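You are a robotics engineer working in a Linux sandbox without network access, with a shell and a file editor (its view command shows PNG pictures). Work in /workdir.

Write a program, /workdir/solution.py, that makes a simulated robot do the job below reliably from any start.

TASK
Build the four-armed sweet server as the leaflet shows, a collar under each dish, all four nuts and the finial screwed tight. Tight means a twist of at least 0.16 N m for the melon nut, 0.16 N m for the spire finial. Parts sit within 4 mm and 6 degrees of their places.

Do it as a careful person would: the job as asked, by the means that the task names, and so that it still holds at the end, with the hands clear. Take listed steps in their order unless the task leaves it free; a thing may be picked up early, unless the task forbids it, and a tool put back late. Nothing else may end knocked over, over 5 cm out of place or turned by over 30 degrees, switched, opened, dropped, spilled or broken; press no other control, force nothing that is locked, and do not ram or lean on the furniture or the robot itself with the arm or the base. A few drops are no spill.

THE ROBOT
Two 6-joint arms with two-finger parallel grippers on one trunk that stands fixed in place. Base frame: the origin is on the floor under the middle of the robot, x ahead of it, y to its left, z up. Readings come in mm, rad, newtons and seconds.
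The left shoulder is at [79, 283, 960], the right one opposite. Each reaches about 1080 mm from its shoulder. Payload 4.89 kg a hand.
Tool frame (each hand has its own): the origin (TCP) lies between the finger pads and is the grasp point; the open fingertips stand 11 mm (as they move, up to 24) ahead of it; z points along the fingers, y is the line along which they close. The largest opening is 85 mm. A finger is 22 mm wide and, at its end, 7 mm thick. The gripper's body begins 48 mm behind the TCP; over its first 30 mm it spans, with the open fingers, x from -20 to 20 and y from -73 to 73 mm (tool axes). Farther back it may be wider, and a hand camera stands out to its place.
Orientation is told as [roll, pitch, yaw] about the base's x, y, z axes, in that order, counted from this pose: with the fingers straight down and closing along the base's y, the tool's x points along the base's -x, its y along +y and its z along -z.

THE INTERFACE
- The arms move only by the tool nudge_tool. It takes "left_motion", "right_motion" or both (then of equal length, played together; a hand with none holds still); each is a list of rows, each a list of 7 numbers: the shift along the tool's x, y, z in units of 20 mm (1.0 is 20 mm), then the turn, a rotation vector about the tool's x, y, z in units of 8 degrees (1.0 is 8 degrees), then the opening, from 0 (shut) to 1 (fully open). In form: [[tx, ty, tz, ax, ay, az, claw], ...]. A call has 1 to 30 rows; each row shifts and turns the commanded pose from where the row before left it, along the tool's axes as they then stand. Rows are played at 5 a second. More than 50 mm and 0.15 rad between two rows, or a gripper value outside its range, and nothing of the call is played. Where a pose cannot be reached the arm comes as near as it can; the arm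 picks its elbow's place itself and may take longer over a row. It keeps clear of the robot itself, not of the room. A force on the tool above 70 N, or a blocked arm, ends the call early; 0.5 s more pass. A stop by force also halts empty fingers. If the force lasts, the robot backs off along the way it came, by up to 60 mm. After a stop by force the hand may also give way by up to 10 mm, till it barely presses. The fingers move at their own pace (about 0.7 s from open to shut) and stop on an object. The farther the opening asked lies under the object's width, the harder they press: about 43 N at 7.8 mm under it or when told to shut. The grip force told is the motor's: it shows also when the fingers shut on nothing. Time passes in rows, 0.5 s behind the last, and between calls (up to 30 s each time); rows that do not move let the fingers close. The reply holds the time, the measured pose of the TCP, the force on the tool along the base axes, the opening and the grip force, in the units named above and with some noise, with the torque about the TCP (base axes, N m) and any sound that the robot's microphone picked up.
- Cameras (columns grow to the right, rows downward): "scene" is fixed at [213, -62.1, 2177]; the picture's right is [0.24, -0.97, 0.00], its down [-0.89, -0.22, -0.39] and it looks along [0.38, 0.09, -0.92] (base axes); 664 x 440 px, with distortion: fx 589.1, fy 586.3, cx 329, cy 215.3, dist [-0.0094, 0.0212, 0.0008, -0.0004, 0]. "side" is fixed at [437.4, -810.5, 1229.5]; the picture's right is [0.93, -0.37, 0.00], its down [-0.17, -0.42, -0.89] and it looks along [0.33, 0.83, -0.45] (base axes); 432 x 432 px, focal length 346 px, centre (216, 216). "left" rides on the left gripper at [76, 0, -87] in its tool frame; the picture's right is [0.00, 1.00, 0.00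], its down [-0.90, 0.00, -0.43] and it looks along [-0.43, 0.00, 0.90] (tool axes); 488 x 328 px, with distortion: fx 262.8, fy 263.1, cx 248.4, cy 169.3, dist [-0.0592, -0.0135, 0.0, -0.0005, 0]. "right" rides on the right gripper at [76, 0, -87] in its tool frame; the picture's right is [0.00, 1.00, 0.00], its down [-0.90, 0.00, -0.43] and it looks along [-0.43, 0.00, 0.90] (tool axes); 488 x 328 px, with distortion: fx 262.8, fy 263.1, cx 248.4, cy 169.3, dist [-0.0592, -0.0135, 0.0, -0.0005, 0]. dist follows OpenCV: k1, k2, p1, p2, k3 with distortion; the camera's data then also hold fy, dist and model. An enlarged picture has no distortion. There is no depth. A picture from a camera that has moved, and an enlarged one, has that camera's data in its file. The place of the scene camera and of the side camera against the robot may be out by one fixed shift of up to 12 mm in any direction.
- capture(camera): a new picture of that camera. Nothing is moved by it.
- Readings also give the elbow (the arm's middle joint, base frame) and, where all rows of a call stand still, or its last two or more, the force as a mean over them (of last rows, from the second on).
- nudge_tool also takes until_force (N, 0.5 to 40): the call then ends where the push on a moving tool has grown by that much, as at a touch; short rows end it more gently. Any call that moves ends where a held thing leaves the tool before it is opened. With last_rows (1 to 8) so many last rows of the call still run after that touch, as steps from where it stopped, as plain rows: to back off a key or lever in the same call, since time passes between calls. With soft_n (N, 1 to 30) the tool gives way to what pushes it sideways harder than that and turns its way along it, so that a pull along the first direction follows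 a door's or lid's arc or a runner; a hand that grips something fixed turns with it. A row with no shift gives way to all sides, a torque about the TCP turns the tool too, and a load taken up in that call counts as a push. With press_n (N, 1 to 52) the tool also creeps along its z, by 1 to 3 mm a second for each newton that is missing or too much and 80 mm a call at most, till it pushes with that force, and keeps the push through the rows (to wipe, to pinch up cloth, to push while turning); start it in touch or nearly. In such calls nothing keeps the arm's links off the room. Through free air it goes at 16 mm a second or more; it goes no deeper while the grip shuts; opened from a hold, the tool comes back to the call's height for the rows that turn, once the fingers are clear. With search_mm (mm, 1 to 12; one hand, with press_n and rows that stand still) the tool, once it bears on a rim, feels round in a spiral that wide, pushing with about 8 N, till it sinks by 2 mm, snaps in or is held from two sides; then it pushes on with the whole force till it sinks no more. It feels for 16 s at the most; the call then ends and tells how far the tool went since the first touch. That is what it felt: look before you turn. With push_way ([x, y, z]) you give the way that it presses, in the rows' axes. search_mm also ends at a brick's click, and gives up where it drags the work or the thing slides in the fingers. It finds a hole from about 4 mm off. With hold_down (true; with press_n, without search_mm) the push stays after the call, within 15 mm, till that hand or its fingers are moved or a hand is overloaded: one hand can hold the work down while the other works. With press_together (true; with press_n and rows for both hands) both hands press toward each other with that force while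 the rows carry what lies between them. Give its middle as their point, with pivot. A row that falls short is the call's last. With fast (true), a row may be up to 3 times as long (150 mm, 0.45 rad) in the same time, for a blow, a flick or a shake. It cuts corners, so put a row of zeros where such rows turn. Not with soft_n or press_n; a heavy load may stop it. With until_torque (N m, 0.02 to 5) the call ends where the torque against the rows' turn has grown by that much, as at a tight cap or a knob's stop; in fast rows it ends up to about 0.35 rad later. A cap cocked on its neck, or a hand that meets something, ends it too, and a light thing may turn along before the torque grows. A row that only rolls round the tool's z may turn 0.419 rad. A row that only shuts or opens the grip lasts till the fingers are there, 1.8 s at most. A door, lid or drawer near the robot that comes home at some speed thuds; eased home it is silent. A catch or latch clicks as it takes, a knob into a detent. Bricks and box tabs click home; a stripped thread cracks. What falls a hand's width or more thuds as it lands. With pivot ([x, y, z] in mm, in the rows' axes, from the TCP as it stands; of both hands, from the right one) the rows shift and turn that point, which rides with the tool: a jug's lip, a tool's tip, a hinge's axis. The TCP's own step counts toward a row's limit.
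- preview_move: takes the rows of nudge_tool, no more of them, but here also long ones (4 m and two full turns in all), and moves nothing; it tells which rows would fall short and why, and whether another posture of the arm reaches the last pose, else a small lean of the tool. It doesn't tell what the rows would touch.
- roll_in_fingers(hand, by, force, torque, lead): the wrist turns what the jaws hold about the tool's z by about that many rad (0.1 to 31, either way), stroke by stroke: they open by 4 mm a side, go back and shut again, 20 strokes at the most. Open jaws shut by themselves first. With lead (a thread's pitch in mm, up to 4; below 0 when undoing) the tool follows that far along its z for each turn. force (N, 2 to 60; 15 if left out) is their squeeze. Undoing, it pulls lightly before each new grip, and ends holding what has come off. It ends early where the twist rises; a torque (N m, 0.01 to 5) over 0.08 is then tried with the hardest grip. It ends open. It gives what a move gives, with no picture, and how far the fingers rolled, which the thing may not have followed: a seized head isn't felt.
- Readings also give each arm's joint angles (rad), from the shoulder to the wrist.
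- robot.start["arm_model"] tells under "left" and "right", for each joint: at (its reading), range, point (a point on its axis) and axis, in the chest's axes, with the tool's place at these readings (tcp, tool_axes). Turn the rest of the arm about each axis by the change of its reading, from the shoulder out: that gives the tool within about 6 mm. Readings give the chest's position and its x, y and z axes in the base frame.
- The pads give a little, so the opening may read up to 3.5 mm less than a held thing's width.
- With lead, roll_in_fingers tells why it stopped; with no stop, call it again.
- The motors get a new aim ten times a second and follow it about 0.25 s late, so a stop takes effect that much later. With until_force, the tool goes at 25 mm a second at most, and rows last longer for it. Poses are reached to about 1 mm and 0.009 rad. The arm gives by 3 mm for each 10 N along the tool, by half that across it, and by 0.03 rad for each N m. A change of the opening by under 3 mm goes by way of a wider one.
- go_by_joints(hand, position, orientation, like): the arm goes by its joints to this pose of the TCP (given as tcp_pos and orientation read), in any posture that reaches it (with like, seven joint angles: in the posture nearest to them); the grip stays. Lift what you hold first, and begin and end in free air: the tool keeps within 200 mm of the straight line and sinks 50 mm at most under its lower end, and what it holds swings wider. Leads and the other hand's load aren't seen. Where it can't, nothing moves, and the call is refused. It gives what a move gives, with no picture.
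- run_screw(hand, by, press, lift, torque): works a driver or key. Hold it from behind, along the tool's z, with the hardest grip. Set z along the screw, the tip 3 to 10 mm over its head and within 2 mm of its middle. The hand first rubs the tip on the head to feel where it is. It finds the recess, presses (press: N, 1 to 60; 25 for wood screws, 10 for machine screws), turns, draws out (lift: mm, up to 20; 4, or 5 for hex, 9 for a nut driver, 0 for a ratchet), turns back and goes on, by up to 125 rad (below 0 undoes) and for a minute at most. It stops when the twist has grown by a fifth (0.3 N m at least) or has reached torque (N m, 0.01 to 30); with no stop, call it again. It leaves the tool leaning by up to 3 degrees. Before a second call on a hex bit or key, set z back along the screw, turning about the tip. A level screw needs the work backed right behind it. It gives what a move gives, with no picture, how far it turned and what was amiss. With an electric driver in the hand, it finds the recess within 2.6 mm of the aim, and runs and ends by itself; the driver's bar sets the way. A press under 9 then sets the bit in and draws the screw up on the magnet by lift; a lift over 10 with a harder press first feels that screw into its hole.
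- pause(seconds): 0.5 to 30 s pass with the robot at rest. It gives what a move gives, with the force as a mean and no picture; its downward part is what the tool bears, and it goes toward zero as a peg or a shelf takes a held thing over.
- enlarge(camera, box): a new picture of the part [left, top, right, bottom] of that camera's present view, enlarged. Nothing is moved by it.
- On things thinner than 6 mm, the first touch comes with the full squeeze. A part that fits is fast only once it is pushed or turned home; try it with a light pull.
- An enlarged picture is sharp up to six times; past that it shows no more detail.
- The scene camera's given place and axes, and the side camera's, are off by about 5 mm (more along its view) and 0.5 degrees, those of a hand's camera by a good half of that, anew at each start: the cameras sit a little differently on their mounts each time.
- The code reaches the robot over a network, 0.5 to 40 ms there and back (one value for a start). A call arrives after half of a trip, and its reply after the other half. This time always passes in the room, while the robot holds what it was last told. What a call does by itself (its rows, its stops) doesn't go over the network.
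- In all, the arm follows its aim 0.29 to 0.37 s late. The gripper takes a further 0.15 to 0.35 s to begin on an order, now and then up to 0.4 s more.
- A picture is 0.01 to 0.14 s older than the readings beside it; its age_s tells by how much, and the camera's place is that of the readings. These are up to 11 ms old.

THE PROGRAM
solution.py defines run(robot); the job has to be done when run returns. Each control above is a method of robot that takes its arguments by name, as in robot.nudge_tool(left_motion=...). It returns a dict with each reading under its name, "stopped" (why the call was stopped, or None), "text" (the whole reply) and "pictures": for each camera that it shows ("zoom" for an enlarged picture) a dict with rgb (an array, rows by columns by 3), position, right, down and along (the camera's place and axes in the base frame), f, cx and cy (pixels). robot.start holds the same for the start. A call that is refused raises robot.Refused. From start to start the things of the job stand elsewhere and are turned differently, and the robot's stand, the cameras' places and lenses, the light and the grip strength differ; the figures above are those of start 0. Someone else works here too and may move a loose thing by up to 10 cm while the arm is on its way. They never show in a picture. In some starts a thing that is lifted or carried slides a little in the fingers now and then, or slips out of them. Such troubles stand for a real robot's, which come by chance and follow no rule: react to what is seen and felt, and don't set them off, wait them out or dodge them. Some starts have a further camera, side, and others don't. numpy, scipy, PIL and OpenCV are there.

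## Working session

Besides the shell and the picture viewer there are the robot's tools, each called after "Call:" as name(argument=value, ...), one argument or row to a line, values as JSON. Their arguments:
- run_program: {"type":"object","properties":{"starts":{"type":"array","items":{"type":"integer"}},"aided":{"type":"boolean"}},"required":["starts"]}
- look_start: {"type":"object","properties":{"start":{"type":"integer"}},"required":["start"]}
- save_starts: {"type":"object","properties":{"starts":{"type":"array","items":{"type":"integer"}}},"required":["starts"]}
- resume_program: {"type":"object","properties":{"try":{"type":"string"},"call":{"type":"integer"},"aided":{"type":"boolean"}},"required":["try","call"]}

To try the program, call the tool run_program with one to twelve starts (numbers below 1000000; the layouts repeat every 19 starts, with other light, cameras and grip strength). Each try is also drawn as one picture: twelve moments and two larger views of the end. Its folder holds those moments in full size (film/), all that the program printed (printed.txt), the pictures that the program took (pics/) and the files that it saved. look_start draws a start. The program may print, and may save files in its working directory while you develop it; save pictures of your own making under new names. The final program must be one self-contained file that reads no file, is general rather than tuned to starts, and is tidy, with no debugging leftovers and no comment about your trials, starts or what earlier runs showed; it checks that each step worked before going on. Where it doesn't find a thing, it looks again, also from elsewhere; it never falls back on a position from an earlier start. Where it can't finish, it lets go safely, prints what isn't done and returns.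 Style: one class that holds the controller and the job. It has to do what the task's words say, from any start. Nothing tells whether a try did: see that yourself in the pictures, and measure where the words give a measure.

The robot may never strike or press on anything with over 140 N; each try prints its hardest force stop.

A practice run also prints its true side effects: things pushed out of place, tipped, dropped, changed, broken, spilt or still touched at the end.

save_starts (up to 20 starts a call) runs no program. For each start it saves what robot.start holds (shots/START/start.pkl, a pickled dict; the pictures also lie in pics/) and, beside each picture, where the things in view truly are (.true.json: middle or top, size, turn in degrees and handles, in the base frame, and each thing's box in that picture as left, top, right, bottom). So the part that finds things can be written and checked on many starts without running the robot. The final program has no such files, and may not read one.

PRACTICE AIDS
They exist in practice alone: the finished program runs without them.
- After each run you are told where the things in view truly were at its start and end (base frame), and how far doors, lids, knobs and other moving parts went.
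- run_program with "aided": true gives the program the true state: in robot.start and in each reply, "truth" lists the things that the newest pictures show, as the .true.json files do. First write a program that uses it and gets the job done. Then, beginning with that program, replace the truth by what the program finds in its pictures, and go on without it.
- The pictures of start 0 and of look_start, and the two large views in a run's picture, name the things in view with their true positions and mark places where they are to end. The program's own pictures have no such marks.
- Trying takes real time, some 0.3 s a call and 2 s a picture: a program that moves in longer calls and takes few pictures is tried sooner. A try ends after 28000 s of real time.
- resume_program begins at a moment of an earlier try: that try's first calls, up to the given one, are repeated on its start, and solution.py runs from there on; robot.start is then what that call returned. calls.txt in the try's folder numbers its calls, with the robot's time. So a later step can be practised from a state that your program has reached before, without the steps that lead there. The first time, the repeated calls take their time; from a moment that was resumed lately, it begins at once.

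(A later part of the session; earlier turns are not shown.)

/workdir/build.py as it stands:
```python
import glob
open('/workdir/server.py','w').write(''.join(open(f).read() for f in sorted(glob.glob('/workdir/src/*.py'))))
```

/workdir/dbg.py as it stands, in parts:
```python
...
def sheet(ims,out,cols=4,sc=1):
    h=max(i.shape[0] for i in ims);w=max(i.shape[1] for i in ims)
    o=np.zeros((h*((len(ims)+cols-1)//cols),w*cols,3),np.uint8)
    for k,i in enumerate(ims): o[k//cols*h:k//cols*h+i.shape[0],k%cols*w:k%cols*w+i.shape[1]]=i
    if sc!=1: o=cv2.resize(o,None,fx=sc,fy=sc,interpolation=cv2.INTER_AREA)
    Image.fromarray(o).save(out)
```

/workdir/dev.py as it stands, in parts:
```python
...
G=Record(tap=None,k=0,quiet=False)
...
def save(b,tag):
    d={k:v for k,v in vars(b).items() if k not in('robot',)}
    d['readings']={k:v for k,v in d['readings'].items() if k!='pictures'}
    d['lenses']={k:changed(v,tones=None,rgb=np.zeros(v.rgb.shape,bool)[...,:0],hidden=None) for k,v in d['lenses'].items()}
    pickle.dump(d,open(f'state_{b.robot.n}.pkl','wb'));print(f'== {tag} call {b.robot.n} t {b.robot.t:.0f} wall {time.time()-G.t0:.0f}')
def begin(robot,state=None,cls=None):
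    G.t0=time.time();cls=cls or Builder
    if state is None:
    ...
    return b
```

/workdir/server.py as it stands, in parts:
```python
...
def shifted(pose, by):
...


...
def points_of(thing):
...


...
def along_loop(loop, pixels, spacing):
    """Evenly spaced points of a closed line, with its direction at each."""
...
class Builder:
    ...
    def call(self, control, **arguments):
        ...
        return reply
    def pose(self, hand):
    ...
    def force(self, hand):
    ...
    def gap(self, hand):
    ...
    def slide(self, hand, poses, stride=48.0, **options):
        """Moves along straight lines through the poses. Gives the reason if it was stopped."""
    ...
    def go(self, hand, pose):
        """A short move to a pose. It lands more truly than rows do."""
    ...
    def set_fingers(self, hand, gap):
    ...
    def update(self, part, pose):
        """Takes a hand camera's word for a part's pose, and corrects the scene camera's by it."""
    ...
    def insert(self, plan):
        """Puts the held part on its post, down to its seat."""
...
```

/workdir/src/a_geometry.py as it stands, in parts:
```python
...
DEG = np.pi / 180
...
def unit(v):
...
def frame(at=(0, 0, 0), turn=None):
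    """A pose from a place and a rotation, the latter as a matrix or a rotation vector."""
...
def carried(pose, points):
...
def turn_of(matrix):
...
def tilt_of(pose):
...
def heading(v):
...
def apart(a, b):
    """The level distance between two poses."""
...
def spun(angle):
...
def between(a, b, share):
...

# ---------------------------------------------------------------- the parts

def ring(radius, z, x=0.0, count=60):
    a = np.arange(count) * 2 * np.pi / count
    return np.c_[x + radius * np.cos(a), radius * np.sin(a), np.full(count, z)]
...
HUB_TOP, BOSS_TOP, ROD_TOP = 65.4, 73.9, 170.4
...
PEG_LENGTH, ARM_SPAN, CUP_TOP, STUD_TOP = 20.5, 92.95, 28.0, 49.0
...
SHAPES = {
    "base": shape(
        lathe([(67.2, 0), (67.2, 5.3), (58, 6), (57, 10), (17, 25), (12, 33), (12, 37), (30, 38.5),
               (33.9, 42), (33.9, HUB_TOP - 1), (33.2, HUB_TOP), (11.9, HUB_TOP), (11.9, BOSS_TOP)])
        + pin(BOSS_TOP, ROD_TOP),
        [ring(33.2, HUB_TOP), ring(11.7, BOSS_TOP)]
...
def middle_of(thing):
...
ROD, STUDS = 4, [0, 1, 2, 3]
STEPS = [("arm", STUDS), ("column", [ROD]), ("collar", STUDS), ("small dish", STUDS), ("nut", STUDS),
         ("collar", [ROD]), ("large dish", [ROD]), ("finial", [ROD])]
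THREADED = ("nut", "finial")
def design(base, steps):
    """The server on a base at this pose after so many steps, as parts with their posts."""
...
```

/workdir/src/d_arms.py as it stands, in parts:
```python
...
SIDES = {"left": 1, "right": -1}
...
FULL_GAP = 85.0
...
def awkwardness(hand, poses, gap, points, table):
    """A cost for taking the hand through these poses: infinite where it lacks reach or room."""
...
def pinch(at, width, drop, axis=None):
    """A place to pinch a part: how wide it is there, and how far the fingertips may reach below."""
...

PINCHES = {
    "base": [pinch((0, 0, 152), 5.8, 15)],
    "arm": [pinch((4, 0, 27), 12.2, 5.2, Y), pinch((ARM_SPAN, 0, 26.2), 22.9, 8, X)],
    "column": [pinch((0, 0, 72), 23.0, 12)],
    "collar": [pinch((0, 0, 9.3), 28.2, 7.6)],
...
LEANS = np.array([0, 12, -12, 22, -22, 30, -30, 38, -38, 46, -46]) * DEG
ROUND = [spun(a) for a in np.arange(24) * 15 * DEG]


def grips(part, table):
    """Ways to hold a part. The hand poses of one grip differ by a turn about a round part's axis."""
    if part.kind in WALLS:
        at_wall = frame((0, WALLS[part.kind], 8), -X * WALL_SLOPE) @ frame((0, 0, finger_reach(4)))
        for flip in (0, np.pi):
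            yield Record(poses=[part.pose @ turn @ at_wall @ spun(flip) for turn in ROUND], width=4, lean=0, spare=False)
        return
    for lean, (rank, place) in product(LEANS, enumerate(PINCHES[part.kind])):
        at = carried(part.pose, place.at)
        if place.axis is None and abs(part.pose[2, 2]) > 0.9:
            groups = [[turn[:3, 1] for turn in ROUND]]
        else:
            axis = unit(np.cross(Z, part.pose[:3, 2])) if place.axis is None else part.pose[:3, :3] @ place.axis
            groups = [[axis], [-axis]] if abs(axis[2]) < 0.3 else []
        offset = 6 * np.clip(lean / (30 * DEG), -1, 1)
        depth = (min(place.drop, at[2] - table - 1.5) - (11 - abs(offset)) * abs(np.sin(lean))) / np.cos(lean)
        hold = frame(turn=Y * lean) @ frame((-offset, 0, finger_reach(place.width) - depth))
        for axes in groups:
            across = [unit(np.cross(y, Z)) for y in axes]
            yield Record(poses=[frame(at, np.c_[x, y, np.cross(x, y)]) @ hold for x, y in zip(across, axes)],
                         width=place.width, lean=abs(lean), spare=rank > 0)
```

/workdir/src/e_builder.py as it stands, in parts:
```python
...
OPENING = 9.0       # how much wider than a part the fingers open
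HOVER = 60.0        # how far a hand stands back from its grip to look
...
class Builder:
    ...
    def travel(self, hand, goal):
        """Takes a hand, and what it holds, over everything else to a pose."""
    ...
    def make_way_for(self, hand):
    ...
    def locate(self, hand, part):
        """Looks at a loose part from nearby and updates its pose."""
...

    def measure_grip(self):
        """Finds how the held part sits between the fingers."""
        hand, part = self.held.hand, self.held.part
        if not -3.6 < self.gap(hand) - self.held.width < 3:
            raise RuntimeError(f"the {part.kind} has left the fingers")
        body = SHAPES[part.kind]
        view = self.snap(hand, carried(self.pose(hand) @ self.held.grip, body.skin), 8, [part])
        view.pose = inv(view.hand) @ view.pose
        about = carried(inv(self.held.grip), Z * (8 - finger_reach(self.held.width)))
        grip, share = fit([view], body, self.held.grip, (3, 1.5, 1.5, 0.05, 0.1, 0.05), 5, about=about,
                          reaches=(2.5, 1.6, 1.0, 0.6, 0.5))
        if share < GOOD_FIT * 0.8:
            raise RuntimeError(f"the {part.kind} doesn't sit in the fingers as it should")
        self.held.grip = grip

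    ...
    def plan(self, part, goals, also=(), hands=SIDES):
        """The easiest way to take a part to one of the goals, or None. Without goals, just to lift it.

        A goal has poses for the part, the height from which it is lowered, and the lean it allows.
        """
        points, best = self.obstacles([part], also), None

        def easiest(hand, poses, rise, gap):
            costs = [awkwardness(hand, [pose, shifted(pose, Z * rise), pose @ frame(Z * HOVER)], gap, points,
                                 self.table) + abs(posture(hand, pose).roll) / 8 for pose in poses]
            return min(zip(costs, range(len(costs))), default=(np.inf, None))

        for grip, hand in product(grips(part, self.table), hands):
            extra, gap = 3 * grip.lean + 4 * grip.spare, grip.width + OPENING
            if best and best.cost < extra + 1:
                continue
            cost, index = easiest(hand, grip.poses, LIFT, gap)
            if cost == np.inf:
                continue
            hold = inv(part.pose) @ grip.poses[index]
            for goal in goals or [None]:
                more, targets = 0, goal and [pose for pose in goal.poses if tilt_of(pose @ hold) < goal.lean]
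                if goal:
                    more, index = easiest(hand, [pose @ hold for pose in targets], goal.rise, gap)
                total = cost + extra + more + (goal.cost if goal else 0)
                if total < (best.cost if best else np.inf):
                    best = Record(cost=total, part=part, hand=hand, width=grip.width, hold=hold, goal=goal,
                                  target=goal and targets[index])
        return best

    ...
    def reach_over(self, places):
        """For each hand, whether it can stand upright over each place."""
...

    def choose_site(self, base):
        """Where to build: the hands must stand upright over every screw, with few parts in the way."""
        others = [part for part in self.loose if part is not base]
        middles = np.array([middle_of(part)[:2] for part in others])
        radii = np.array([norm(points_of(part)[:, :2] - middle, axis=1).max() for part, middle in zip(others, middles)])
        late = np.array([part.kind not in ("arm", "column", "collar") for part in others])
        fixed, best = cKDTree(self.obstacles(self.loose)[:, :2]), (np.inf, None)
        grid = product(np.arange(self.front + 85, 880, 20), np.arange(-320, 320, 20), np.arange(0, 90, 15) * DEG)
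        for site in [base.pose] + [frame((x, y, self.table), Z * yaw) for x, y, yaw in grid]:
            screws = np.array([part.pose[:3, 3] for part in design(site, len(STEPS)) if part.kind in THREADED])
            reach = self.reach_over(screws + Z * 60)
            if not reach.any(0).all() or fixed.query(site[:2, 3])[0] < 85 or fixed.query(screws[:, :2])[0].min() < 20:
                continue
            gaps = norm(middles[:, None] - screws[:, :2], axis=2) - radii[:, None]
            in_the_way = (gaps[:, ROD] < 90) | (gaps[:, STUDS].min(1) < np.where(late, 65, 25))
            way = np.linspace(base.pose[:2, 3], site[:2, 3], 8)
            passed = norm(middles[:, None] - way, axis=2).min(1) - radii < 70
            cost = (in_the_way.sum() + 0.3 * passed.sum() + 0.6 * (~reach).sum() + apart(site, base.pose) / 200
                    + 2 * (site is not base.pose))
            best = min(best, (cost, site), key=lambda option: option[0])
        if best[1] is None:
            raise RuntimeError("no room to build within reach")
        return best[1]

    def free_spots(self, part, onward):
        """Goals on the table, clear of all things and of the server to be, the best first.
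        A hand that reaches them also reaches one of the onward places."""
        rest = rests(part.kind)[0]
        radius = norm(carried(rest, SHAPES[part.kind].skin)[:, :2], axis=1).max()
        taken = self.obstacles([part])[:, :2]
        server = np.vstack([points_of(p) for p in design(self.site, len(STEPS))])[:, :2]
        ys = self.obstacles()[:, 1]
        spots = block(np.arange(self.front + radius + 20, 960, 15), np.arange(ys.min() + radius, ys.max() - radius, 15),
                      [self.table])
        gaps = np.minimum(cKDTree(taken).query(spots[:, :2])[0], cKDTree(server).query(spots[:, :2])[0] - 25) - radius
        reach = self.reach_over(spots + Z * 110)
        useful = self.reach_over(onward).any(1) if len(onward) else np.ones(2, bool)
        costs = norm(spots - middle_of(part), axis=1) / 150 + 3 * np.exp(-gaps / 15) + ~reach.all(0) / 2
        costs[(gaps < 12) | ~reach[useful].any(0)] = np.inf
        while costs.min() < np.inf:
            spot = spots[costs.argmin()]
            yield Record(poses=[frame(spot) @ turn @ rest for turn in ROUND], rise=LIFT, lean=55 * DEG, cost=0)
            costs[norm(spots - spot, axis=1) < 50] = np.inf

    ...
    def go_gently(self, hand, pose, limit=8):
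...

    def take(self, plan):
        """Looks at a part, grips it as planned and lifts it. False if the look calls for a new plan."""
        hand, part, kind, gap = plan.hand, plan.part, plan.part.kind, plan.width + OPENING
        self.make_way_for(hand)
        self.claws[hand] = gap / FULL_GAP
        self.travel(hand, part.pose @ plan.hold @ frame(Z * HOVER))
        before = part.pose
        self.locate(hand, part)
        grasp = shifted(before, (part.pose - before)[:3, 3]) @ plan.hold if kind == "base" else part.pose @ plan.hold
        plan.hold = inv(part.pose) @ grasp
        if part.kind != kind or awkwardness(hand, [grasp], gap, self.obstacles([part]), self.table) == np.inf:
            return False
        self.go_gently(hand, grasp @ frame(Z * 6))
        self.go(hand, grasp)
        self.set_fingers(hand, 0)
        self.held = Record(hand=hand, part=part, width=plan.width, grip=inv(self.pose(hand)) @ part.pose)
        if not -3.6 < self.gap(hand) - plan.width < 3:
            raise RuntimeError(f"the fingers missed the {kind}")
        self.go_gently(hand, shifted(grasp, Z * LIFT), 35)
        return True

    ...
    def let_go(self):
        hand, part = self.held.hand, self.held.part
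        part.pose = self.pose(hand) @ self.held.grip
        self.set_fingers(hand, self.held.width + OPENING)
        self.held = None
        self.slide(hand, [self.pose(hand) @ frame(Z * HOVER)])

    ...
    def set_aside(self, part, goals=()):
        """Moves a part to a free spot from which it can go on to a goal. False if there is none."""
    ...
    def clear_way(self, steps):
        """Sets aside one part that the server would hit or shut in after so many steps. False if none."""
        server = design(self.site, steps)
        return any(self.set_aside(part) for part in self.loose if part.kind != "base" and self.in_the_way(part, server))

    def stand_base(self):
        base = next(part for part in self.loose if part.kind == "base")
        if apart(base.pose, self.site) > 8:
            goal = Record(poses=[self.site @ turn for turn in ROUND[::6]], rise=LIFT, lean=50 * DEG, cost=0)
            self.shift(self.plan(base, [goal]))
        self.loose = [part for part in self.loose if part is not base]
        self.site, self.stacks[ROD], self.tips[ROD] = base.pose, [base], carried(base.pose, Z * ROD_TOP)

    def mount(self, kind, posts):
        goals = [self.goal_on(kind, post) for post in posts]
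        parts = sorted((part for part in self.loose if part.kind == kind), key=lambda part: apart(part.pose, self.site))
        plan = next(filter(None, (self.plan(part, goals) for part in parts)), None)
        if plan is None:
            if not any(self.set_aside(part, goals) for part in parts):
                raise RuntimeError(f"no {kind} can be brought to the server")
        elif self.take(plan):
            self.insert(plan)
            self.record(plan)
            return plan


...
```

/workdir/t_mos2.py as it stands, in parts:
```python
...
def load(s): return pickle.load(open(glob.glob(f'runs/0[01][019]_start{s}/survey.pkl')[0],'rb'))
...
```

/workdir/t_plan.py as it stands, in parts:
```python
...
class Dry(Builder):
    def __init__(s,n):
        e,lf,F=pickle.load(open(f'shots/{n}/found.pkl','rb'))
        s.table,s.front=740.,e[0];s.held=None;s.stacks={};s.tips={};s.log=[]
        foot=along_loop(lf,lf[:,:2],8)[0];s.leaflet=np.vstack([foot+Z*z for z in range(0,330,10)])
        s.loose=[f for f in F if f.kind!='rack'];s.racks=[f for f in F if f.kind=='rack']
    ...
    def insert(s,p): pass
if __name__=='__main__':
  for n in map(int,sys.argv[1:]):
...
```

View /workdir/runs/015_start0/film.png

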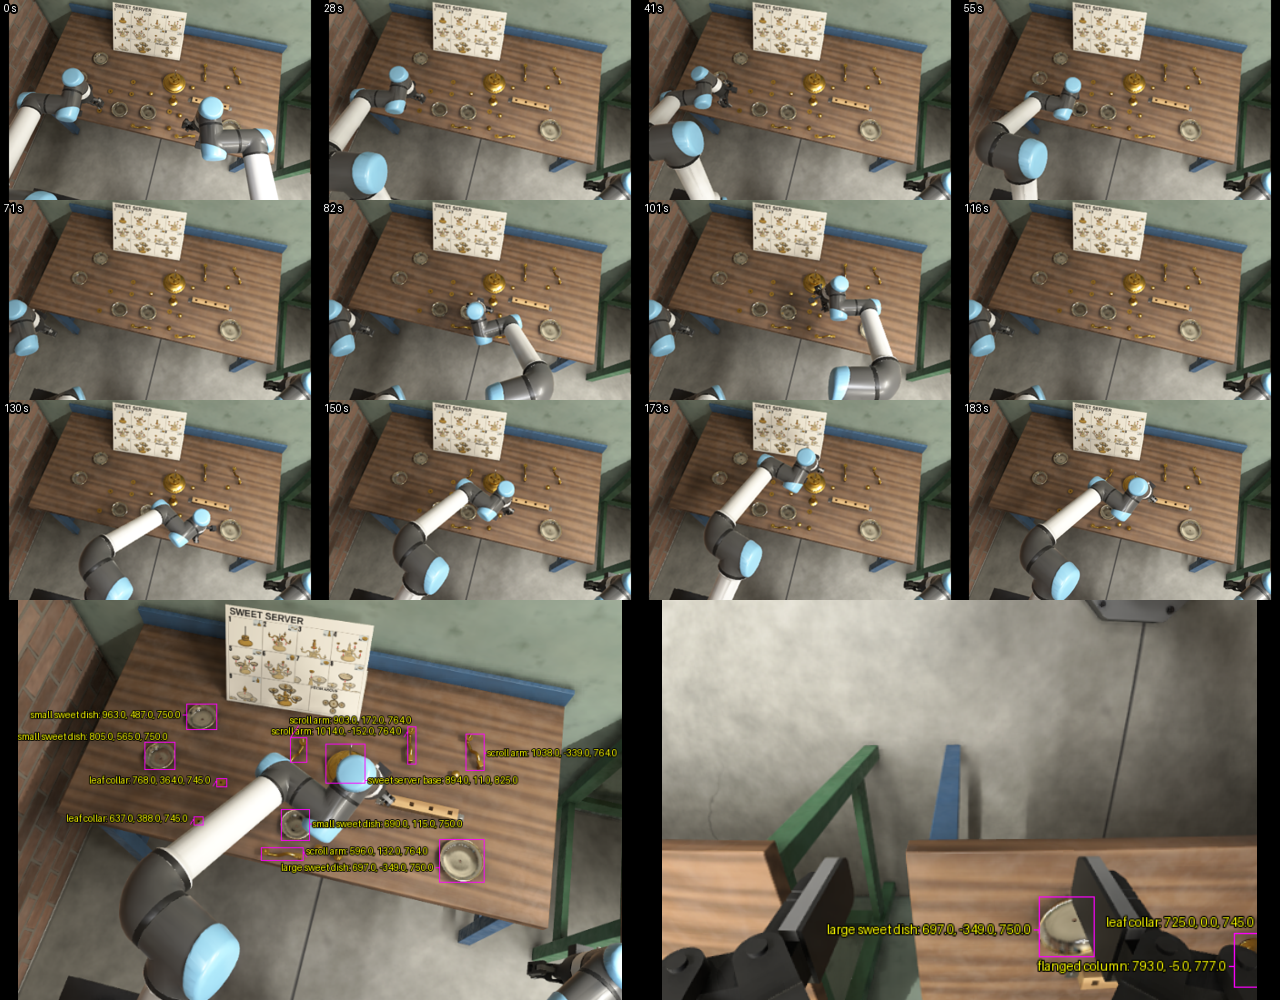

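```bash
cd /workdir && cat > solution.py <<'EOF'
import sys; sys.path.insert(0,'/workdir')
from dev import *
def run(robot):
    b=begin(robot,'014_start0/state_77.pkl'); G.tap.verbose=False
    b.readings.update(robot.start); h='left'; b.claws[h]=14.8/85
    base=next(p for p in b.loose if p.kind=='base')
    print(b.pose(h))
    b.go(h,shifted(b.pose(h),-Z*15))
    b.set_fingers(h,0)
    p=b.pose(h)
    for dz in [0,3,6,9,12,15,20,25,30]:
        b.go(h,shifted(p,Z*dz)); r=b.call('pause',seconds=1)
        print(dz,(b.pose(h)-p)[:3,3],b.force(h),r['left_wrist_torque'],b.gap(h),r['left_gripper_force'])
    for k in range(3):
        r=b.call('pause',seconds=3);print((b.pose(h)-p)[:3,3],b.force(h),b.gap(h))
    r=robot.enlarge(camera='side',box=[150,100,330,280])
EOF
```

```text
(no output)
```

Call:
resume_program(
  try="015_start0",
  call=116,
)

```text
start 0: the program ran to its end; ended at 211 s after 24 calls; force stops 0; side effects: ss base is still touched; picture: runs/016_start0/film.png
truly, at the start (base frame, mm): sweet server base middle [910.0, 14.0, 825.0], turned -93.0 degrees; scroll arm middle [1014.0, -152.0, 764.0], turned 8.0 degrees; leaf collar middle [779.0, 239.0, 745.0], turned 106.0 degrees; small sweet dish middle [690.0, 115.0, 750.0], turned 83.0 degrees; scroll arm middle [596.0, 132.0, 764.0], turned 96.0 degrees; leaf collar middle [637.0, 388.0, 745.0], turned -149.0 degrees; small sweet dish middle [805.0, 565.0, 750.0], turned -139.0 degrees; scroll arm middle [1038.0, -339.0, 764.0], turned 29.0 degrees; leaf collar middle [768.0, 364.0, 745.0], turned 22.0 degrees; small sweet dish middle [668.0, 276.0, 750.0], turned -32.0 degrees; scroll arm middle [600.0, -111.0, 764.0], turned 104.0 degrees; leaf collar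 middle [857.0, 250.0, 745.0], turned -41.0 degrees; small sweet dish middle [963.0, 487.0, 750.0], turned -86.0 degrees; flanged column middle [793.0, -5.0, 777.0], turned 94.0 degrees; leaf collar middle [725.0, 0.0, 745.0], turned -163.0 degrees; large sweet dish middle [697.0, -349.0, 750.0], turned 3.0 degrees
truly, at the end (base frame, mm): sweet server base middle [909.0, 14.0, 825.0], turned -95.0 degrees; scroll arm middle [1014.0, -152.0, 764.0], turned 8.0 degrees; leaf collar middle [779.0, 239.0, 745.0], turned 106.0 degrees; small sweet dish middle [690.0, 115.0, 750.0], turned 83.0 degrees; scroll arm middle [596.0, 132.0, 764.0], turned 96.0 degrees; leaf collar middle [637.0, 388.0, 745.0], turned -149.0 degrees; small sweet dish middle [805.0, 565.0, 750.0], turned -139.0 degrees; scroll arm middle [1038.0, -339.0, 764.0], turned 29.0 degrees; leaf collar middle [768.0, 364.0, 745.0], turned 22.0 degrees; small sweet dish middle [668.0, 276.0, 750.0], turned -32.0 degrees; scroll arm middle [903.0, 172.0, 764.0], turned -15.0 degrees; leaf collar middle [857.0, 250.0, 745.0], turned -41.0 degrees; small sweet dish middle [963.0, 487.0, 750.0], turned -86.0 degrees; flanged column middle [793.0, -5.0, 777.0], turned 94.0 degrees; leaf collar middle [725.0, 0.0, 745.0], turned -163.0 degrees; large sweet dish middle [697.0, -349.0, 750.0], turned 3.0 degrees
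[[  0.9    0.26  -0.36 909.4 ]
 [ -0.24   0.97   0.1   14.  ]
 [  0.38   0.     0.93 904.3 ]
 [  0.     0.     0.     1.  ]]
0 [0. 0. 0.] [-0.6 -1.2  0. ] [0.02, 0.0, 0.02] 5.8 42.5
3 [0.1 0.  0. ] [-3.6  0.3 -9.5] [-0.03, -0.01, 0.05] 5.8 42.3
6 [0.2 0.  0. ] [ -2.5  -0.1 -15.1] [-0.02, 0.03, 0.04] 5.8 43.0
9 [0.3 0.  0.1] [ -3.2   0.  -20.8] [-0.02, 0.07, 0.03] 5.8 42.6
12 [ 0.9 -0.6  5.5] [ -3.3  -2.7 -20.5] [-0.03, 0.02, 0.01] 5.8 41.7
15 [1.  0.1 8.8] [ -0.7   2.2 -19.3] [0.04, 0.01, 0.03] 5.8 42.5
20 [ 1.8  0.5 13.6] [  0.3   2.2 -19.4] [0.05, -0.04, 0.0] 5.8 42.5
25 [ 1.1 -0.6 18.8] [ -0.3  -2.  -17.9] [-0.02, -0.01, 0.03] 5.8 42.7
30 [ 1.4 -0.1 22.9] [ -0.3   0.  -20.4] [0.01, -0.07, 0.03] 5.8 42.2
[ 1.4 -0.1 22.9] [  0.4  -1.3 -20. ] 5.8
[ 1.4 -0.1 22.9] [ -0.1  -0.9 -20.2] 5.8
[ 1.4 -0.1 22.9] [  0.6  -0.8 -20.4] 5.8
```

```bash
cd /workdir; cat > solution.py <<'EOF'
import sys; sys.path.insert(0,'/workdir')
from dev import *
def run(robot):
    b=begin(robot,'014_start0/state_77.pkl'); G.tap.verbose=False
    b.readings.update(robot.start); h='left'; b.claws[h]=14.8/85
    base=next(p for p in b.loose if p.kind=='base')
    b.go(h,shifted(b.pose(h),-Z*15))
    b.set_fingers(h,0)
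    p=b.pose(h)
    for dz in (0,5):
      b.go(h,shifted(p,Z*dz))
      for way in (Y,X,-X,-Y):
        for k in range(3):
            b.slide(h,[shifted(b.pose(h),way*15)],stride=5,until_force=35);r=b.readings
            print(dz,(b.pose(h)-p)[:3,3],b.force(h),r['left_wrist_torque'],b.gap(h),r['stopped'] or '')
EOF
```

```text
(no output)
```

Call:
resume_program(
  try="015_start0",
  call=116,
)

```text
start 0: the program ran to its end; ended at 215 s after 28 calls; force stops 0; side effects: ss base is still touched; picture: runs/017_start0/film.png
truly, at the start (base frame, mm): sweet server base middle [910.0, 14.0, 825.0], turned -93.0 degrees; scroll arm middle [1014.0, -152.0, 764.0], turned 8.0 degrees; leaf collar middle [779.0, 239.0, 745.0], turned 106.0 degrees; small sweet dish middle [690.0, 115.0, 750.0], turned 83.0 degrees; scroll arm middle [596.0, 132.0, 764.0], turned 96.0 degrees; leaf collar middle [637.0, 388.0, 745.0], turned -149.0 degrees; small sweet dish middle [805.0, 565.0, 750.0], turned -139.0 degrees; scroll arm middle [1038.0, -339.0, 764.0], turned 29.0 degrees; leaf collar middle [768.0, 364.0, 745.0], turned 22.0 degrees; small sweet dish middle [668.0, 276.0, 750.0], turned -32.0 degrees; scroll arm middle [600.0, -111.0, 764.0], turned 104.0 degrees; leaf collar middle [857.0, 250.0, 745.0], turned -41.0 degrees; small sweet dish middle [963.0, 487.0, 750.0], turned -86.0 degrees; flanged column middle [793.0, -5.0, 777.0], turned 94.0 degrees; leaf collar middle [725.0, 0.0, 745.0], turned -163.0 degrees; large sweet dish middle [697.0, -349.0, 750.0], turned 3.0 degrees
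truly, at the end (base frame, mm): sweet server base middle [905.0, 31.0, 836.0], turned -128.0 degrees; scroll arm middle [1014.0, -152.0, 764.0], turned 8.0 degrees; leaf collar middle [779.0, 239.0, 745.0], turned 106.0 degrees; small sweet dish middle [690.0, 115.0, 750.0], turned 83.0 degrees; scroll arm middle [596.0, 132.0, 764.0], turned 96.0 degrees; leaf collar middle [637.0, 388.0, 745.0], turned -149.0 degrees; small sweet dish middle [805.0, 565.0, 750.0], turned -139.0 degrees; scroll arm middle [1038.0, -339.0, 764.0], turned 29.0 degrees; small sweet dish middle [668.0, 276.0, 750.0], turned -32.0 degrees; scroll arm middle [903.0, 172.0, 764.0], turned -15.0 degrees; leaf collar middle [857.0, 250.0, 745.0], turned -41.0 degrees; small sweet dish middle [963.0, 487.0, 750.0], turned -86.0 degrees; flanged column middle [793.0, -5.0, 777.0], turned 94.0 degrees; leaf collar middle [725.0, 0.0, 745.0], turned -163.0 degrees; large sweet dish middle [697.0, -349.0, 750.0], turned 3.0 degrees; melon nut middle [951.0, -298.0, 753.0], turned 93.0 degrees
0 [-1.3  6.9  2.7] [  1.3 -17.2   3.6] [-0.83, -0.02, -0.02] 5.8 
0 [-0.5 23.7  1.5] [  0.9 -13.8   2.2] [-0.3, 0.02, 0.0] 5.8 
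0 [-2.  37.7  2. ] [  0.9 -14.9   1.3] [-0.45, -0.05, 0.0] 5.8 
0 [ 9.6 43.9  3.7] [-15.5  -0.6   6.2] [-0.12, 0.35, -0.02] 5.8 
0 [24.7 45.8  8. ] [-15.9   3.5  12.6] [-0.05, 0.53, 0.0] 5.8 
0 [40.7 45.3 10.4] [-13.9   4.2  14. ] [-0.11, 0.55, 0.02] 5.6 
0 [25.9 47.   6.6] [-13.4   6.5   8.8] [0.16, 0.17, 0.02] 5.6 
0 [15.4 46.7 -0.7] [ 4.7  4.7 -1.9] [0.0, -0.03, 0.0] 5.2 
0 [ 1.3 46.3  4.9] [13.4  1.4  3.6] [0.23, -0.11, -0.06] 5.2 
0 [ 3.5 33.4  4.4] [12.7  2.9  5.1] [0.25, -0.07, -0.08] 5.4 
0 [ 2.8 19.4  5.2] [13.3  6.3  5. ] [0.39, -0.17, -0.13] 6.0 
0 [2.1 4.2 6.9] [9.2 7.2 7.8] [0.22, 0.19, -0.15] 1.1 
5 [ 3.4 15.7  5.9] [9.5 1.5 0.3] [-0.05, 0.07, -0.12] 0.9 
5 [ 2.6 28.3  6.2] [ 9.5 -3.1  2.2] [0.07, 0.05, 0.0] 0.9 
5 [ 0.7 40.5  7.7] [ 8.2 -7.5  3.2] [-0.15, -0.07, 0.1] 0.9 
5 [14.8 40.6  5. ] [ 3.8 -8.1  2.1] [0.09, 0.35, 0.13] 0.9 
5 [30.  41.4  3.4] [ 2.2 -8.3 -3.9] [0.05, 0.19, 0.17] 0.9 
5 [43.1 40.6  3. ] [-3.  -8.8 -2.9] [0.07, 0.09, 0.19] 0.9 
5 [30.5 40.5  3.3] [ 5.4 -8.1 -3.1] [0.08, -0.2, 0.17] 0.6 
5 [16.5 41.7  5.8] [ 7.8 -6.8  0.1] [0.08, -0.15, 0.17] 0.6 
5 [ 0.9 42.8  8.3] [ 8.1 -4.9  4.3] [0.17, 0.04, 0.11] 0.6 
5 [ 2.  30.7  6.9] [ 7.9 -2.4  2.8] [0.19, 0.36, 0.01] 0.6 
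5 [ 1.5 17.6  7.1] [8.  4.8 2.1] [0.19, 0.24, -0.07] 0.7 
5 [2.3 5.1 7.2] [8.4 7.2 5.6] [0.19, 0.19, -0.19] 0.7
```

```bash
cd /workdir; cat > t_lay.py <<'EOF'
from dbg import *
import sys
def draw(things,front,leaflet,text,extra=()):
    im=np.full((230,480,3),255,np.uint8)
    px=lambda p:np.c_[240-p[:,1]/3.2,(1200-p[:,0])/3.2].astype(int)
    cv2.line(im,(0,int((1200-front)/3.2)),(480,int((1200-front)/3.2)),(0,0,0))
    col={'base':(200,120,0),'rack':(0,150,0),'arm':(255,0,0),'column':(120,0,120),'collar':(0,0,0),'nut':(0,0,255),'finial':(0,160,255)}
    for pts,c in list(extra)+[(leaflet,(150,150,150))]+[(points_of(t),col.get(t.kind,(130,170,170))) for t in things]:
        u=px(pts);u=u[(u>=0).all(1)&(u[:,0]<480)&(u[:,1]<230)];im[u[:,1],u[:,0]]=c
    for s in (1,-1): cv2.circle(im,(int(240-s*420/3.2),int(1140/3.2)),int(895/3.2),(200,200,255))
    cv2.putText(im,text,(3,14),0,.5,(0,0,0));return im
if __name__=='__main__':
    ims=[]
    for n in range(19):
        e,lf,F=pickle.load(open(f'shots/{n}/found.pkl','rb'))
        ims.append(draw(F,e[0],along_loop(lf,lf[:,:2],4)[0],str(n)))
    sheet(ims,'pics/lay.png',4)
EOF
python t_lay.py
```

```text
(no output)
```

View /workdir/pics/lay.png

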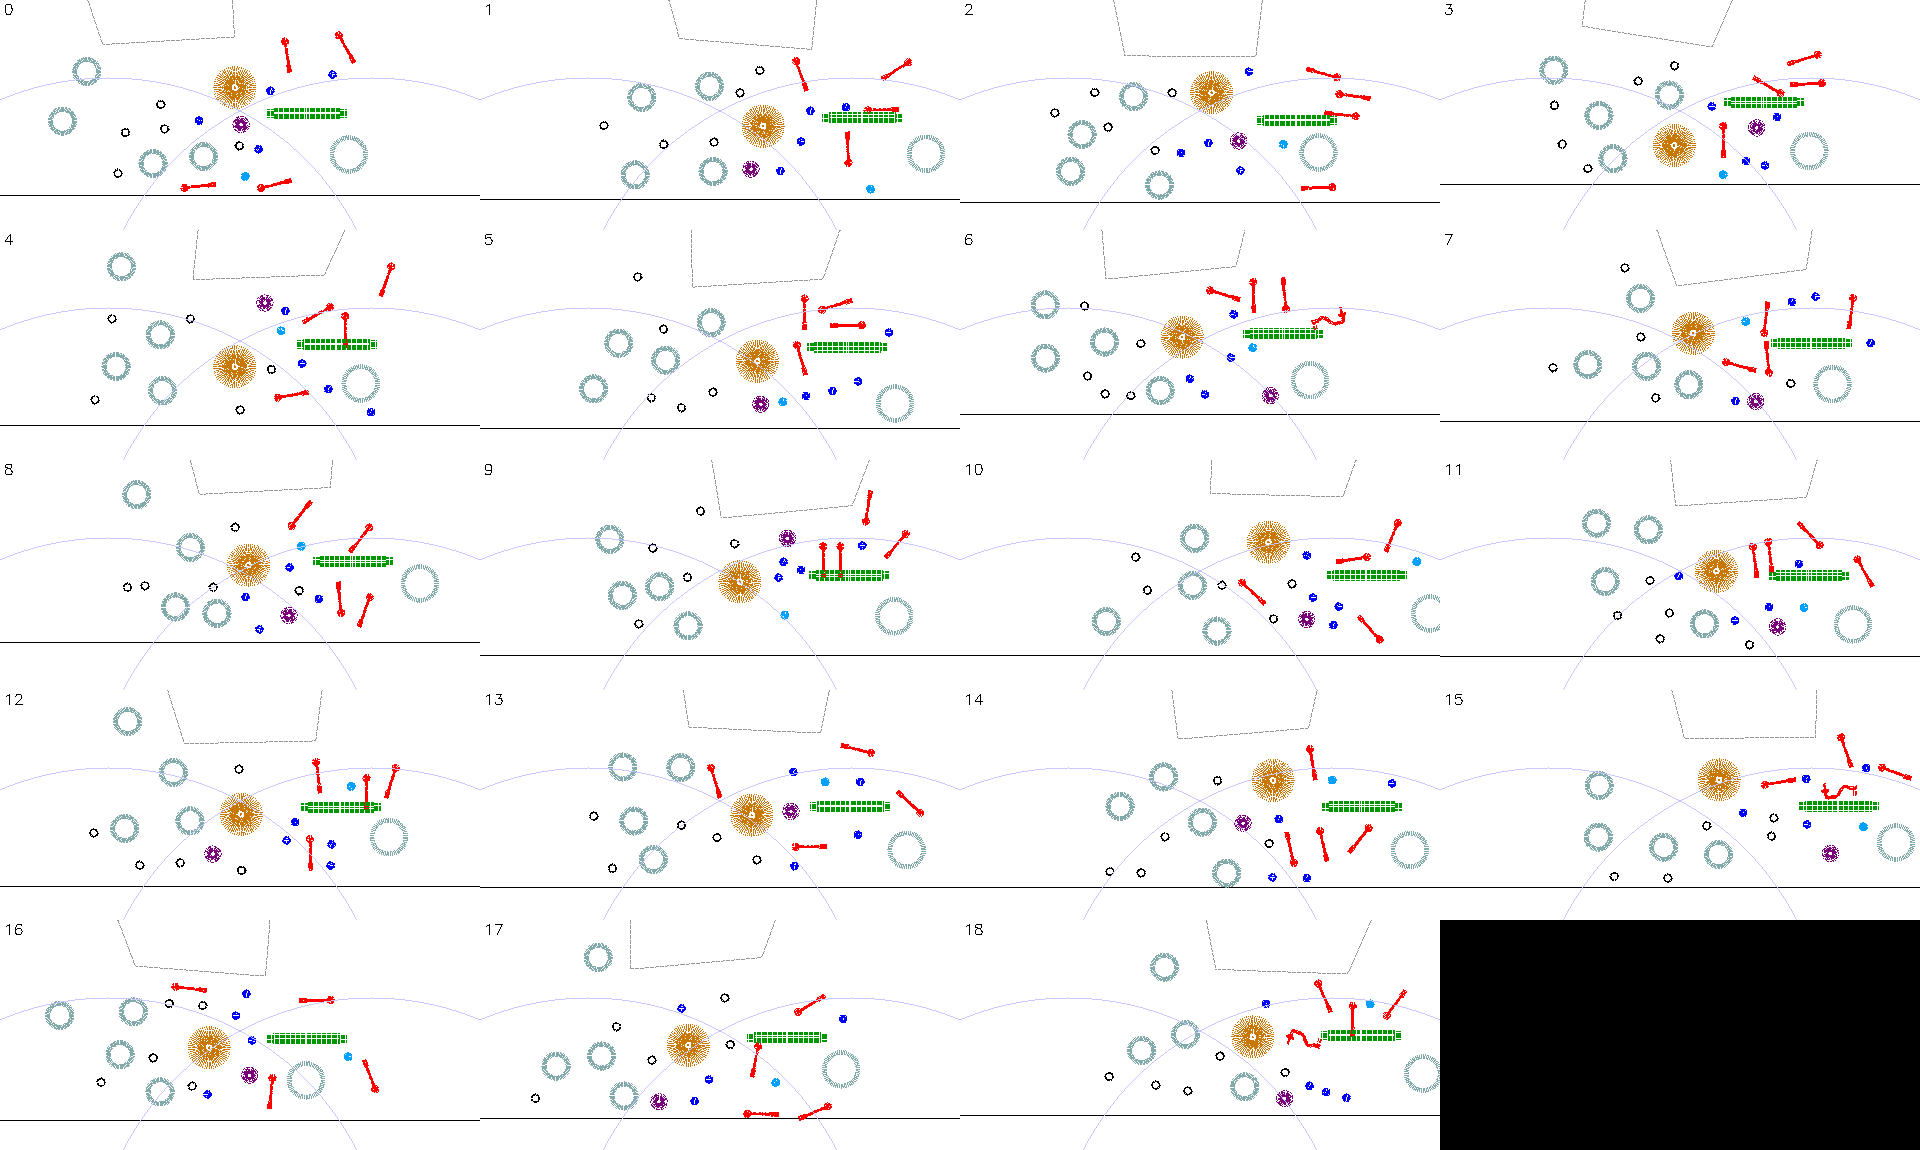

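```bash
cd /workdir && python - <<'EOF'
p='/workdir/src/d_arms.py';s=open(p).read()
old=s[s.index('PINCHES = {'):s.index('    "column": [pinch')]
s=s.replace(old,'''PINCHES = {
    "arm": [pinch((28, 0, 30), 9.3, 14, Y), pinch((28, 0, 30), 9.3, 8, Y), pinch((ARM_SPAN, 0, 26.2), 22.9, 8, X),
            pinch((70, 0, 2.4), 9.3, 8, Z)],
''')
s=s.replace('''ROUND = [spun(a) for a in np.arange(24) * 15 * DEG]
''','''ROUND = [spun(a) for a in np.arange(24) * 15 * DEG]
# The base is too heavy to lift. It is slid, held low by its hub with the hand leaning clear of the rod.
HUB_WIDTH = 67.8
HUB_HOLDS = [turn @ frame(Z * 53, Y * 53 * DEG) @ frame(Z * 5) for turn in ROUND]
''')
s=s.replace("width=4, lean=0, spare=False)","width=4, cost=0)").replace("width=place.width, lean=abs(lean), spare=rank > 0)","width=place.width, cost=3 * abs(lean) + 2 * rank)")
open(p,'w').write(s)

p='/workdir/src/e_builder.py';s=open(p).read()
s=s.replace("extra, gap = 3 * grip.lean + 4 * grip.spare, grip.width + OPENING","extra, gap = grip.cost, grip.width + OPENING")
s=s.replace('''    def measure_grip(self):''','''    def look_at(self, part):
        """Brings a hand's camera over a loose part and locates it."""
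        top, obstacles = np.r_[middle_of(part)[:2], points_of(part)[:, 2].max()], self.obstacles()
        stands = [frame(top) @ turn @ frame(turn=Y * lean) @ frame(Z * HOVER) for lean in LEANS for turn in ROUND[::2]]
        cost, hand, stand = min(((awkwardness(hand, [stand], FULL_GAP, obstacles, self.table) + 3 * tilt_of(stand),
                                  hand, stand) for hand in SIDES for stand in stands), key=lambda option: option[0])
        if cost == np.inf:
            raise RuntimeError(f"no hand can look at the {part.kind}")
        self.make_way_for(hand)
        self.travel(hand, stand)
        self.locate(hand, part)

    def measure_grip(self):''')
old=s[s.index('    def choose_site'):s.index('    def free_spots')]
s=s.replace(old,'''    def screw_reach(self, site):
        """The places of the screws of a server at a site, and which hand can stand over which."""
        screws = np.array([part.pose[:3, 3] for part in design(site, len(STEPS)) if part.kind in THREADED])
        return screws, self.reach_over(screws + Z * 60)

    def plan_slide(self, base, site, but):
        """The easiest hold for sliding the base to a site, or None. Best the fingers close along the way."""
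        points, way, plans = self.obstacles([base, *but]), unit((site - base.pose)[:3, 3] + 1e-9), []
        for hand, hold in product(SIDES, HUB_HOLDS):
            poses = [pose @ hold for pose in track(base.pose, site)]
            askew = 1 - min(abs(pose[:3, 1] @ way) for pose in poses)
            if askew < 0.6:
                poses += [end @ frame(Z * HOVER) for end in (poses[0], poses[-1])]
                cost = awkwardness(hand, poses, FULL_GAP, points, self.table) / len(poses) + 3 * askew
                plans += [Record(cost=cost, hand=hand, hold=hold)] * bool(cost < np.inf)
        return min(plans, key=lambda plan: plan.cost, default=None)

    def choose_site(self, base):
        """Where to build: the hands must stand upright over every screw, with few parts in the way."""
        others = [part for part in self.loose if part is not base]
        middles = np.array([middle_of(part)[:2] for part in others])
        radii = np.array([norm(points_of(part)[:, :2] - middle, axis=1).max() for part, middle in zip(others, middles)])
        late = np.array([part.kind not in ("arm", "column", "collar") for part in others])
        fixed, options = cKDTree(self.obstacles(self.loose)[:, :2]), []
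        grid = product(np.arange(self.front + 85, 880, 20), np.arange(-320, 320, 20), np.arange(-30, 31, 15) * DEG)
        for site in [base.pose] + [frame((x, y, self.table), base.pose[:3, :3]) @ spun(yaw) for x, y, yaw in grid]:
            screws, reach = self.screw_reach(site)
            way = np.linspace(base.pose[:2, 3], site[:2, 3], 12)
            if reach.any(0).all() and fixed.query(way[3:])[0].min() > 78 and fixed.query(screws[:, :2])[0].min() > 20:
                gaps = norm(middles[:, None] - screws[:, :2], axis=2) - radii[:, None]
                in_the_way = (gaps[:, ROD] < 90) | (gaps[:, STUDS].min(1) < np.where(late, 65, 25))
                in_the_way |= norm(middles[:, None] - way, axis=2).min(1) - radii < 80
                cost = in_the_way.sum() + 0.6 * (~reach).sum() + apart(site, base.pose) / 200
                options.append((cost + norm(turn_of(site @ inv(base.pose))) + 2 * (site is not base.pose), site))
        for _, site in sorted(options, key=lambda option: option[0]):
            if site is base.pose or self.plan_slide(base, site, others):
                return site
        raise RuntimeError("no room to build within reach")

    def server_to_be(self, steps):
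        """The server after so many steps, and the base all along its way if it has yet to be slid."""
        ways = [track(part.pose, self.site) for part in self.loose if part.kind == "base"]
        return design(self.site, steps) + [Record(kind="base", pose=pose) for way in ways for pose in way]

''')
s=s.replace("server = np.vstack([points_of(p) for p in design(self.site, len(STEPS))])[:, :2]","server = np.vstack([points_of(p) for p in self.server_to_be(len(STEPS))])[:, :2]")
s=s.replace('''        before = part.pose
        self.locate(hand, part)
        grasp = shifted(before, (part.pose - before)[:3, 3]) @ plan.hold if kind == "base" else part.pose @ plan.hold
        plan.hold = inv(part.pose) @ grasp
''','''        self.locate(hand, part)
        grasp = part.pose @ plan.hold
''')
s=s.replace("        server = design(self.site, steps)\n        return any(","        server = self.server_to_be(steps)\n        return any(")
old=s[s.index('    def stand_base'):s.index('    def mount(')]
s=s.replace(old,'''    def slide_base(self, base):
        plan = self.plan_slide(base, self.site, [])
        if plan is None:
            self.set_aside(max((part for part in self.loose if part is not base),
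                               key=lambda part: points_of(part)[:, 2].max() - apart(part.pose, self.site) / 20))
            return
        hand, self.claws[plan.hand] = plan.hand, 1.0
        self.make_way_for(hand)
        self.travel(hand, base.pose @ plan.hold @ frame(Z * HOVER))
        self.locate(hand, base)
        self.go_gently(hand, base.pose @ plan.hold)
        self.set_fingers(hand, 0)
        self.held = Record(hand=hand, part=base, width=HUB_WIDTH, grip=inv(self.pose(hand)) @ base.pose)
        self.check_grip()
        stopped = self.slide(hand, [shifted(self.site @ plan.hold, Z * 1.5)], stride=5.0, until_force=35)
        self.let_go()
        base.pose = frame(np.r_[base.pose[:2, 3], self.table], Z * heading(base.pose[:3, 0]))
        self.locate(hand, base)
        if stopped:
            raise RuntimeError(f"the base didn't slide: {stopped}")

    def stand_base(self):
        """Brings the base to where both hands can work on the server."""
        base = next(part for part in self.loose if part.kind == "base")
        self.look_at(base)
        self.site = self.choose_site(base)
        while apart(base.pose, self.site) > 25 or not self.screw_reach(base.pose)[1].any(0).all():
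            if not self.clear_way(0):
                self.slide_base(base)
        self.loose = [part for part in self.loose if part is not base]
        self.site, self.stacks[ROD], self.tips[ROD] = base.pose, [base], carried(base.pose, Z * ROD_TOP)

''')
s=s.replace('''        hand, part = self.held.hand, self.held.part
        if not -3.6 < self.gap(hand) - self.held.width < 3:
            raise RuntimeError(f"the {part.kind} has left the fingers")
        body = SHAPES[part.kind]
''','''        self.check_grip()
        hand, part = self.held.hand, self.held.part
        body = SHAPES[part.kind]
''')
s=s.replace('''        if not -3.6 < self.gap(hand) - plan.width < 3:
            raise RuntimeError(f"the fingers missed the {kind}")
''','''        self.check_grip()
''')
s=s.replace('''    def take(self, plan):''','''    def check_grip(self):
        if not -3.6 < self.gap(self.held.hand) - self.held.width < 3:
            raise RuntimeError(f"the {self.held.part.kind} isn't between the fingers")

    def take(self, plan):''')
s=s.replace("self.set_fingers(hand, self.held.width + OPENING)","self.set_fingers(hand, self.held.width + OPENING * (2 if part.kind == \"base\" else 1))")
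open(p,'w').write(s)
p='/workdir/src/a_geometry.py';s=open(p).read()
s=s.replace('''

# ---------------------------------------------------------------- the parts
''','''

def track(a, b):
    """Poses from one to another, 40 mm apart at the most."""
    return [between(a, b, share) for share in np.linspace(0, 1, int(apart(a, b) / 40) + 2)]


# ---------------------------------------------------------------- the parts
''')
open(p,'w').write(s)
EOF
python build.py
cat > solution.py <<'EOF'
import sys; sys.path.insert(0,'/workdir')
from dev import *
def run(robot):
    b=begin(robot,'014_start0/state_77.pkl')
    sb=b.slide_base
    def s2(base):
        print('site',b.site[:3,3],heading(b.site[:,0])/DEG,'base',base.pose[:3,3],heading(base.pose[:,0])/DEG)
        G.tap.verbose=True; sb(base)
    b.slide_base=s2
    b.stand_base()
    print(b.site[:3,3],heading(b.site[:,0])/DEG)
    del b.slide_base
    save(b,'base')
EOF
```

```text
(no output)
```

Call:
resume_program(
  try="014_start0",
  call=77,
)

```text
start 0: the program ran to its end; ended at 255 s after 82 calls; force stops 0; side effects: none; picture: runs/018_start0/film.png
truly, at the start (base frame, mm): sweet server base middle [910.0, 14.0, 825.0], turned -93.0 degrees; scroll arm middle [1014.0, -152.0, 764.0], turned 8.0 degrees; leaf collar middle [779.0, 239.0, 745.0], turned 106.0 degrees; small sweet dish middle [690.0, 115.0, 750.0], turned 83.0 degrees; scroll arm middle [596.0, 132.0, 764.0], turned 96.0 degrees; leaf collar middle [637.0, 388.0, 745.0], turned -149.0 degrees; small sweet dish middle [805.0, 565.0, 750.0], turned -139.0 degrees; scroll arm middle [1038.0, -339.0, 764.0], turned 29.0 degrees; leaf collar middle [768.0, 364.0, 745.0], turned 22.0 degrees; small sweet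 dish middle [668.0, 276.0, 750.0], turned -32.0 degrees; scroll arm middle [600.0, -111.0, 764.0], turned 104.0 degrees; leaf collar middle [857.0, 250.0, 745.0], turned -41.0 degrees; small sweet dish middle [963.0, 487.0, 750.0], turned -86.0 degrees; flanged column middle [793.0, -5.0, 777.0], turned 94.0 degrees; leaf collar middle [725.0, 0.0, 745.0], turned -163.0 degrees; large sweet dish middle [697.0, -349.0, 750.0], turned 3.0 degrees
truly, at the end (base frame, mm): sweet server base middle [720.0, 19.0, 825.0], turned -93.0 degrees; scroll arm middle [1014.0, -152.0, 764.0], turned 8.0 degrees; leaf collar middle [779.0, 239.0, 745.0], turned 106.0 degrees; small sweet dish middle [923.0, 191.0, 750.0], turned 113.0 degrees; scroll arm middle [596.0, 132.0, 764.0], turned 96.0 degrees; leaf collar middle [637.0, 388.0, 745.0], turned -149.0 degrees; small sweet dish middle [805.0, 565.0, 750.0], turned -139.0 degrees; scroll arm middle [1038.0, -339.0, 764.0], turned 29.0 degrees; leaf collar middle [768.0, 364.0, 745.0], turned 22.0 degrees; small sweet dish middle [668.0, 276.0, 750.0], turned -32.0 degrees; scroll arm middle [600.0, -111.0, 764.0], turned 104.0 degrees; leaf collar middle [857.0, 250.0, 745.0], turned -41.0 degrees; small sweet dish middle [963.0, 487.0, 750.0], turned -86.0 degrees; flanged column middle [664.0, -219.0, 777.0], turned 78.0 degrees; leaf collar middle [742.0, -216.0, 745.0], turned 156.0 degrees; large sweet dish middle [697.0, -349.0, 750.0], turned 3.0 degrees
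ed in row 7 (left hand): the force on the tool changed by as much as was asked; the commanded pose now lies on the row's line, as far along as the tool got 
  fit4 #99 locate small dish 0.71 d [ 0.06  1.46 -0.81] w [0. 0. 0.]
  fit5 #104 locate column 0.94 d [-0.    0.13 -0.21] w [-0. -0.  0.]
  fit6 #111 measure_grip column 0.98 d [ 0.33  0.12 -0.36] w [-0.2 -0.1 -0.3]
  #114 nudge r t176 [ 663.6 -219.2  824.5] F [-0.7 -0.3 -3.5] gap 22.9 stopped in row 7 (right hand): the force on the tool changed by as much as was asked; the commanded pose now lies on the row's line, as far along as the tool got 
  fit7 #117 locate column 0.94 d [-0.16 -0.32 -0.18] w [-0. -0.  0.]
  fit8 #120 locate collar 0.96 d [ 0.02 -0.25 -0.01] w [0. 0. 0.]
  fit9 #127 measure_grip collar 0.95 d [ 0.2  -0.16 -0.19] w [ 1.  -0.2 -0.1]
  #130 nudge r t200 [ 742.  -216.4  765.5] F [ 0.3  0.7 -0.8] gap 26.9 stopped in row 7 (right hand): the force on the tool changed by as much as was asked; the commanded pose now lies on the row's line, as far along as the tool got 
  fit10 #133 locate collar 0.95 d [-0.19  0.09  0.03] w [-0.  0.  0.]
  fit11 #136 locate nut 0.83 d [ 0.27  0.13 -0.15] w [-0. -0.  0.]
  fit12 #136 locate finial 0.33 d [-1.68 -0.88 -0.03] w [ 0. -0.  0.]
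  fit13 #143 measure_grip nut 0.90 d [ 0.2  -0.13 -0.36] w [-0.5  1.1  0.1]
  #146 nudge r t224 [ 606.1 -278.1  770.8] F [-0.4  0.1  0.5] gap 24.7 stopped in row 4 (right hand): the force on the tool changed by as much as was asked; the commanded pose now lies on the row's line, as far along as the tool got 
  fit14 #149 locate nut 0.80 d [-1.34 -0.46 -0.17] w [-0. -0.  0.]
site [718.33  20.   740.47] -2.603960514608598 base [909.65  13.68 740.07] -2.603960514608598
  #150 nudge r t237 [906.5 -38.5 834.5] F [-0.4 -0.3 -0.2] gap 85.0  
  #151 go_by r t238 [907.5 -38.7 832.4] F [-0.3  0.4  0.3] gap 85.0  
  fit15 #152 locate base 0.87 d [-0.16  0.12 -0.03] w [ 0.  0. -0.]
  #153 nudge r t241 [909.4   9.9 796.4] F [1.2 0.2 0.8] gap 85.0  
  #154 nudge r t243 [909.3   9.9 796.1] F [-5.  -2.  -0.3] gap 68.1  
  #155 nudge r t250 [764.9  12.5 796.3] F [10.3 -0.3 -3.8] gap 68.1  
  #156 nudge r t252 [720.2  15.1 796.3] F [ 7.5 -2.6 -0.8] gap 68.1  
  #157 nudge r t254 [720.   15.1 796.2] F [ 0.1 -0.1  0.1] gap 85.1  
  #158 nudge r t255 [715.3 -31.7 833.6] F [ 0.  -0.6  0.4] gap 85.1  
  fit16 #159 locate base 0.86 d [-0.07 -0.08 -0.46] w [0.  0.  1.2]
[720.14  18.25 740.01] -1.2028427098594976
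== base call 159 t 255 wall 178
```

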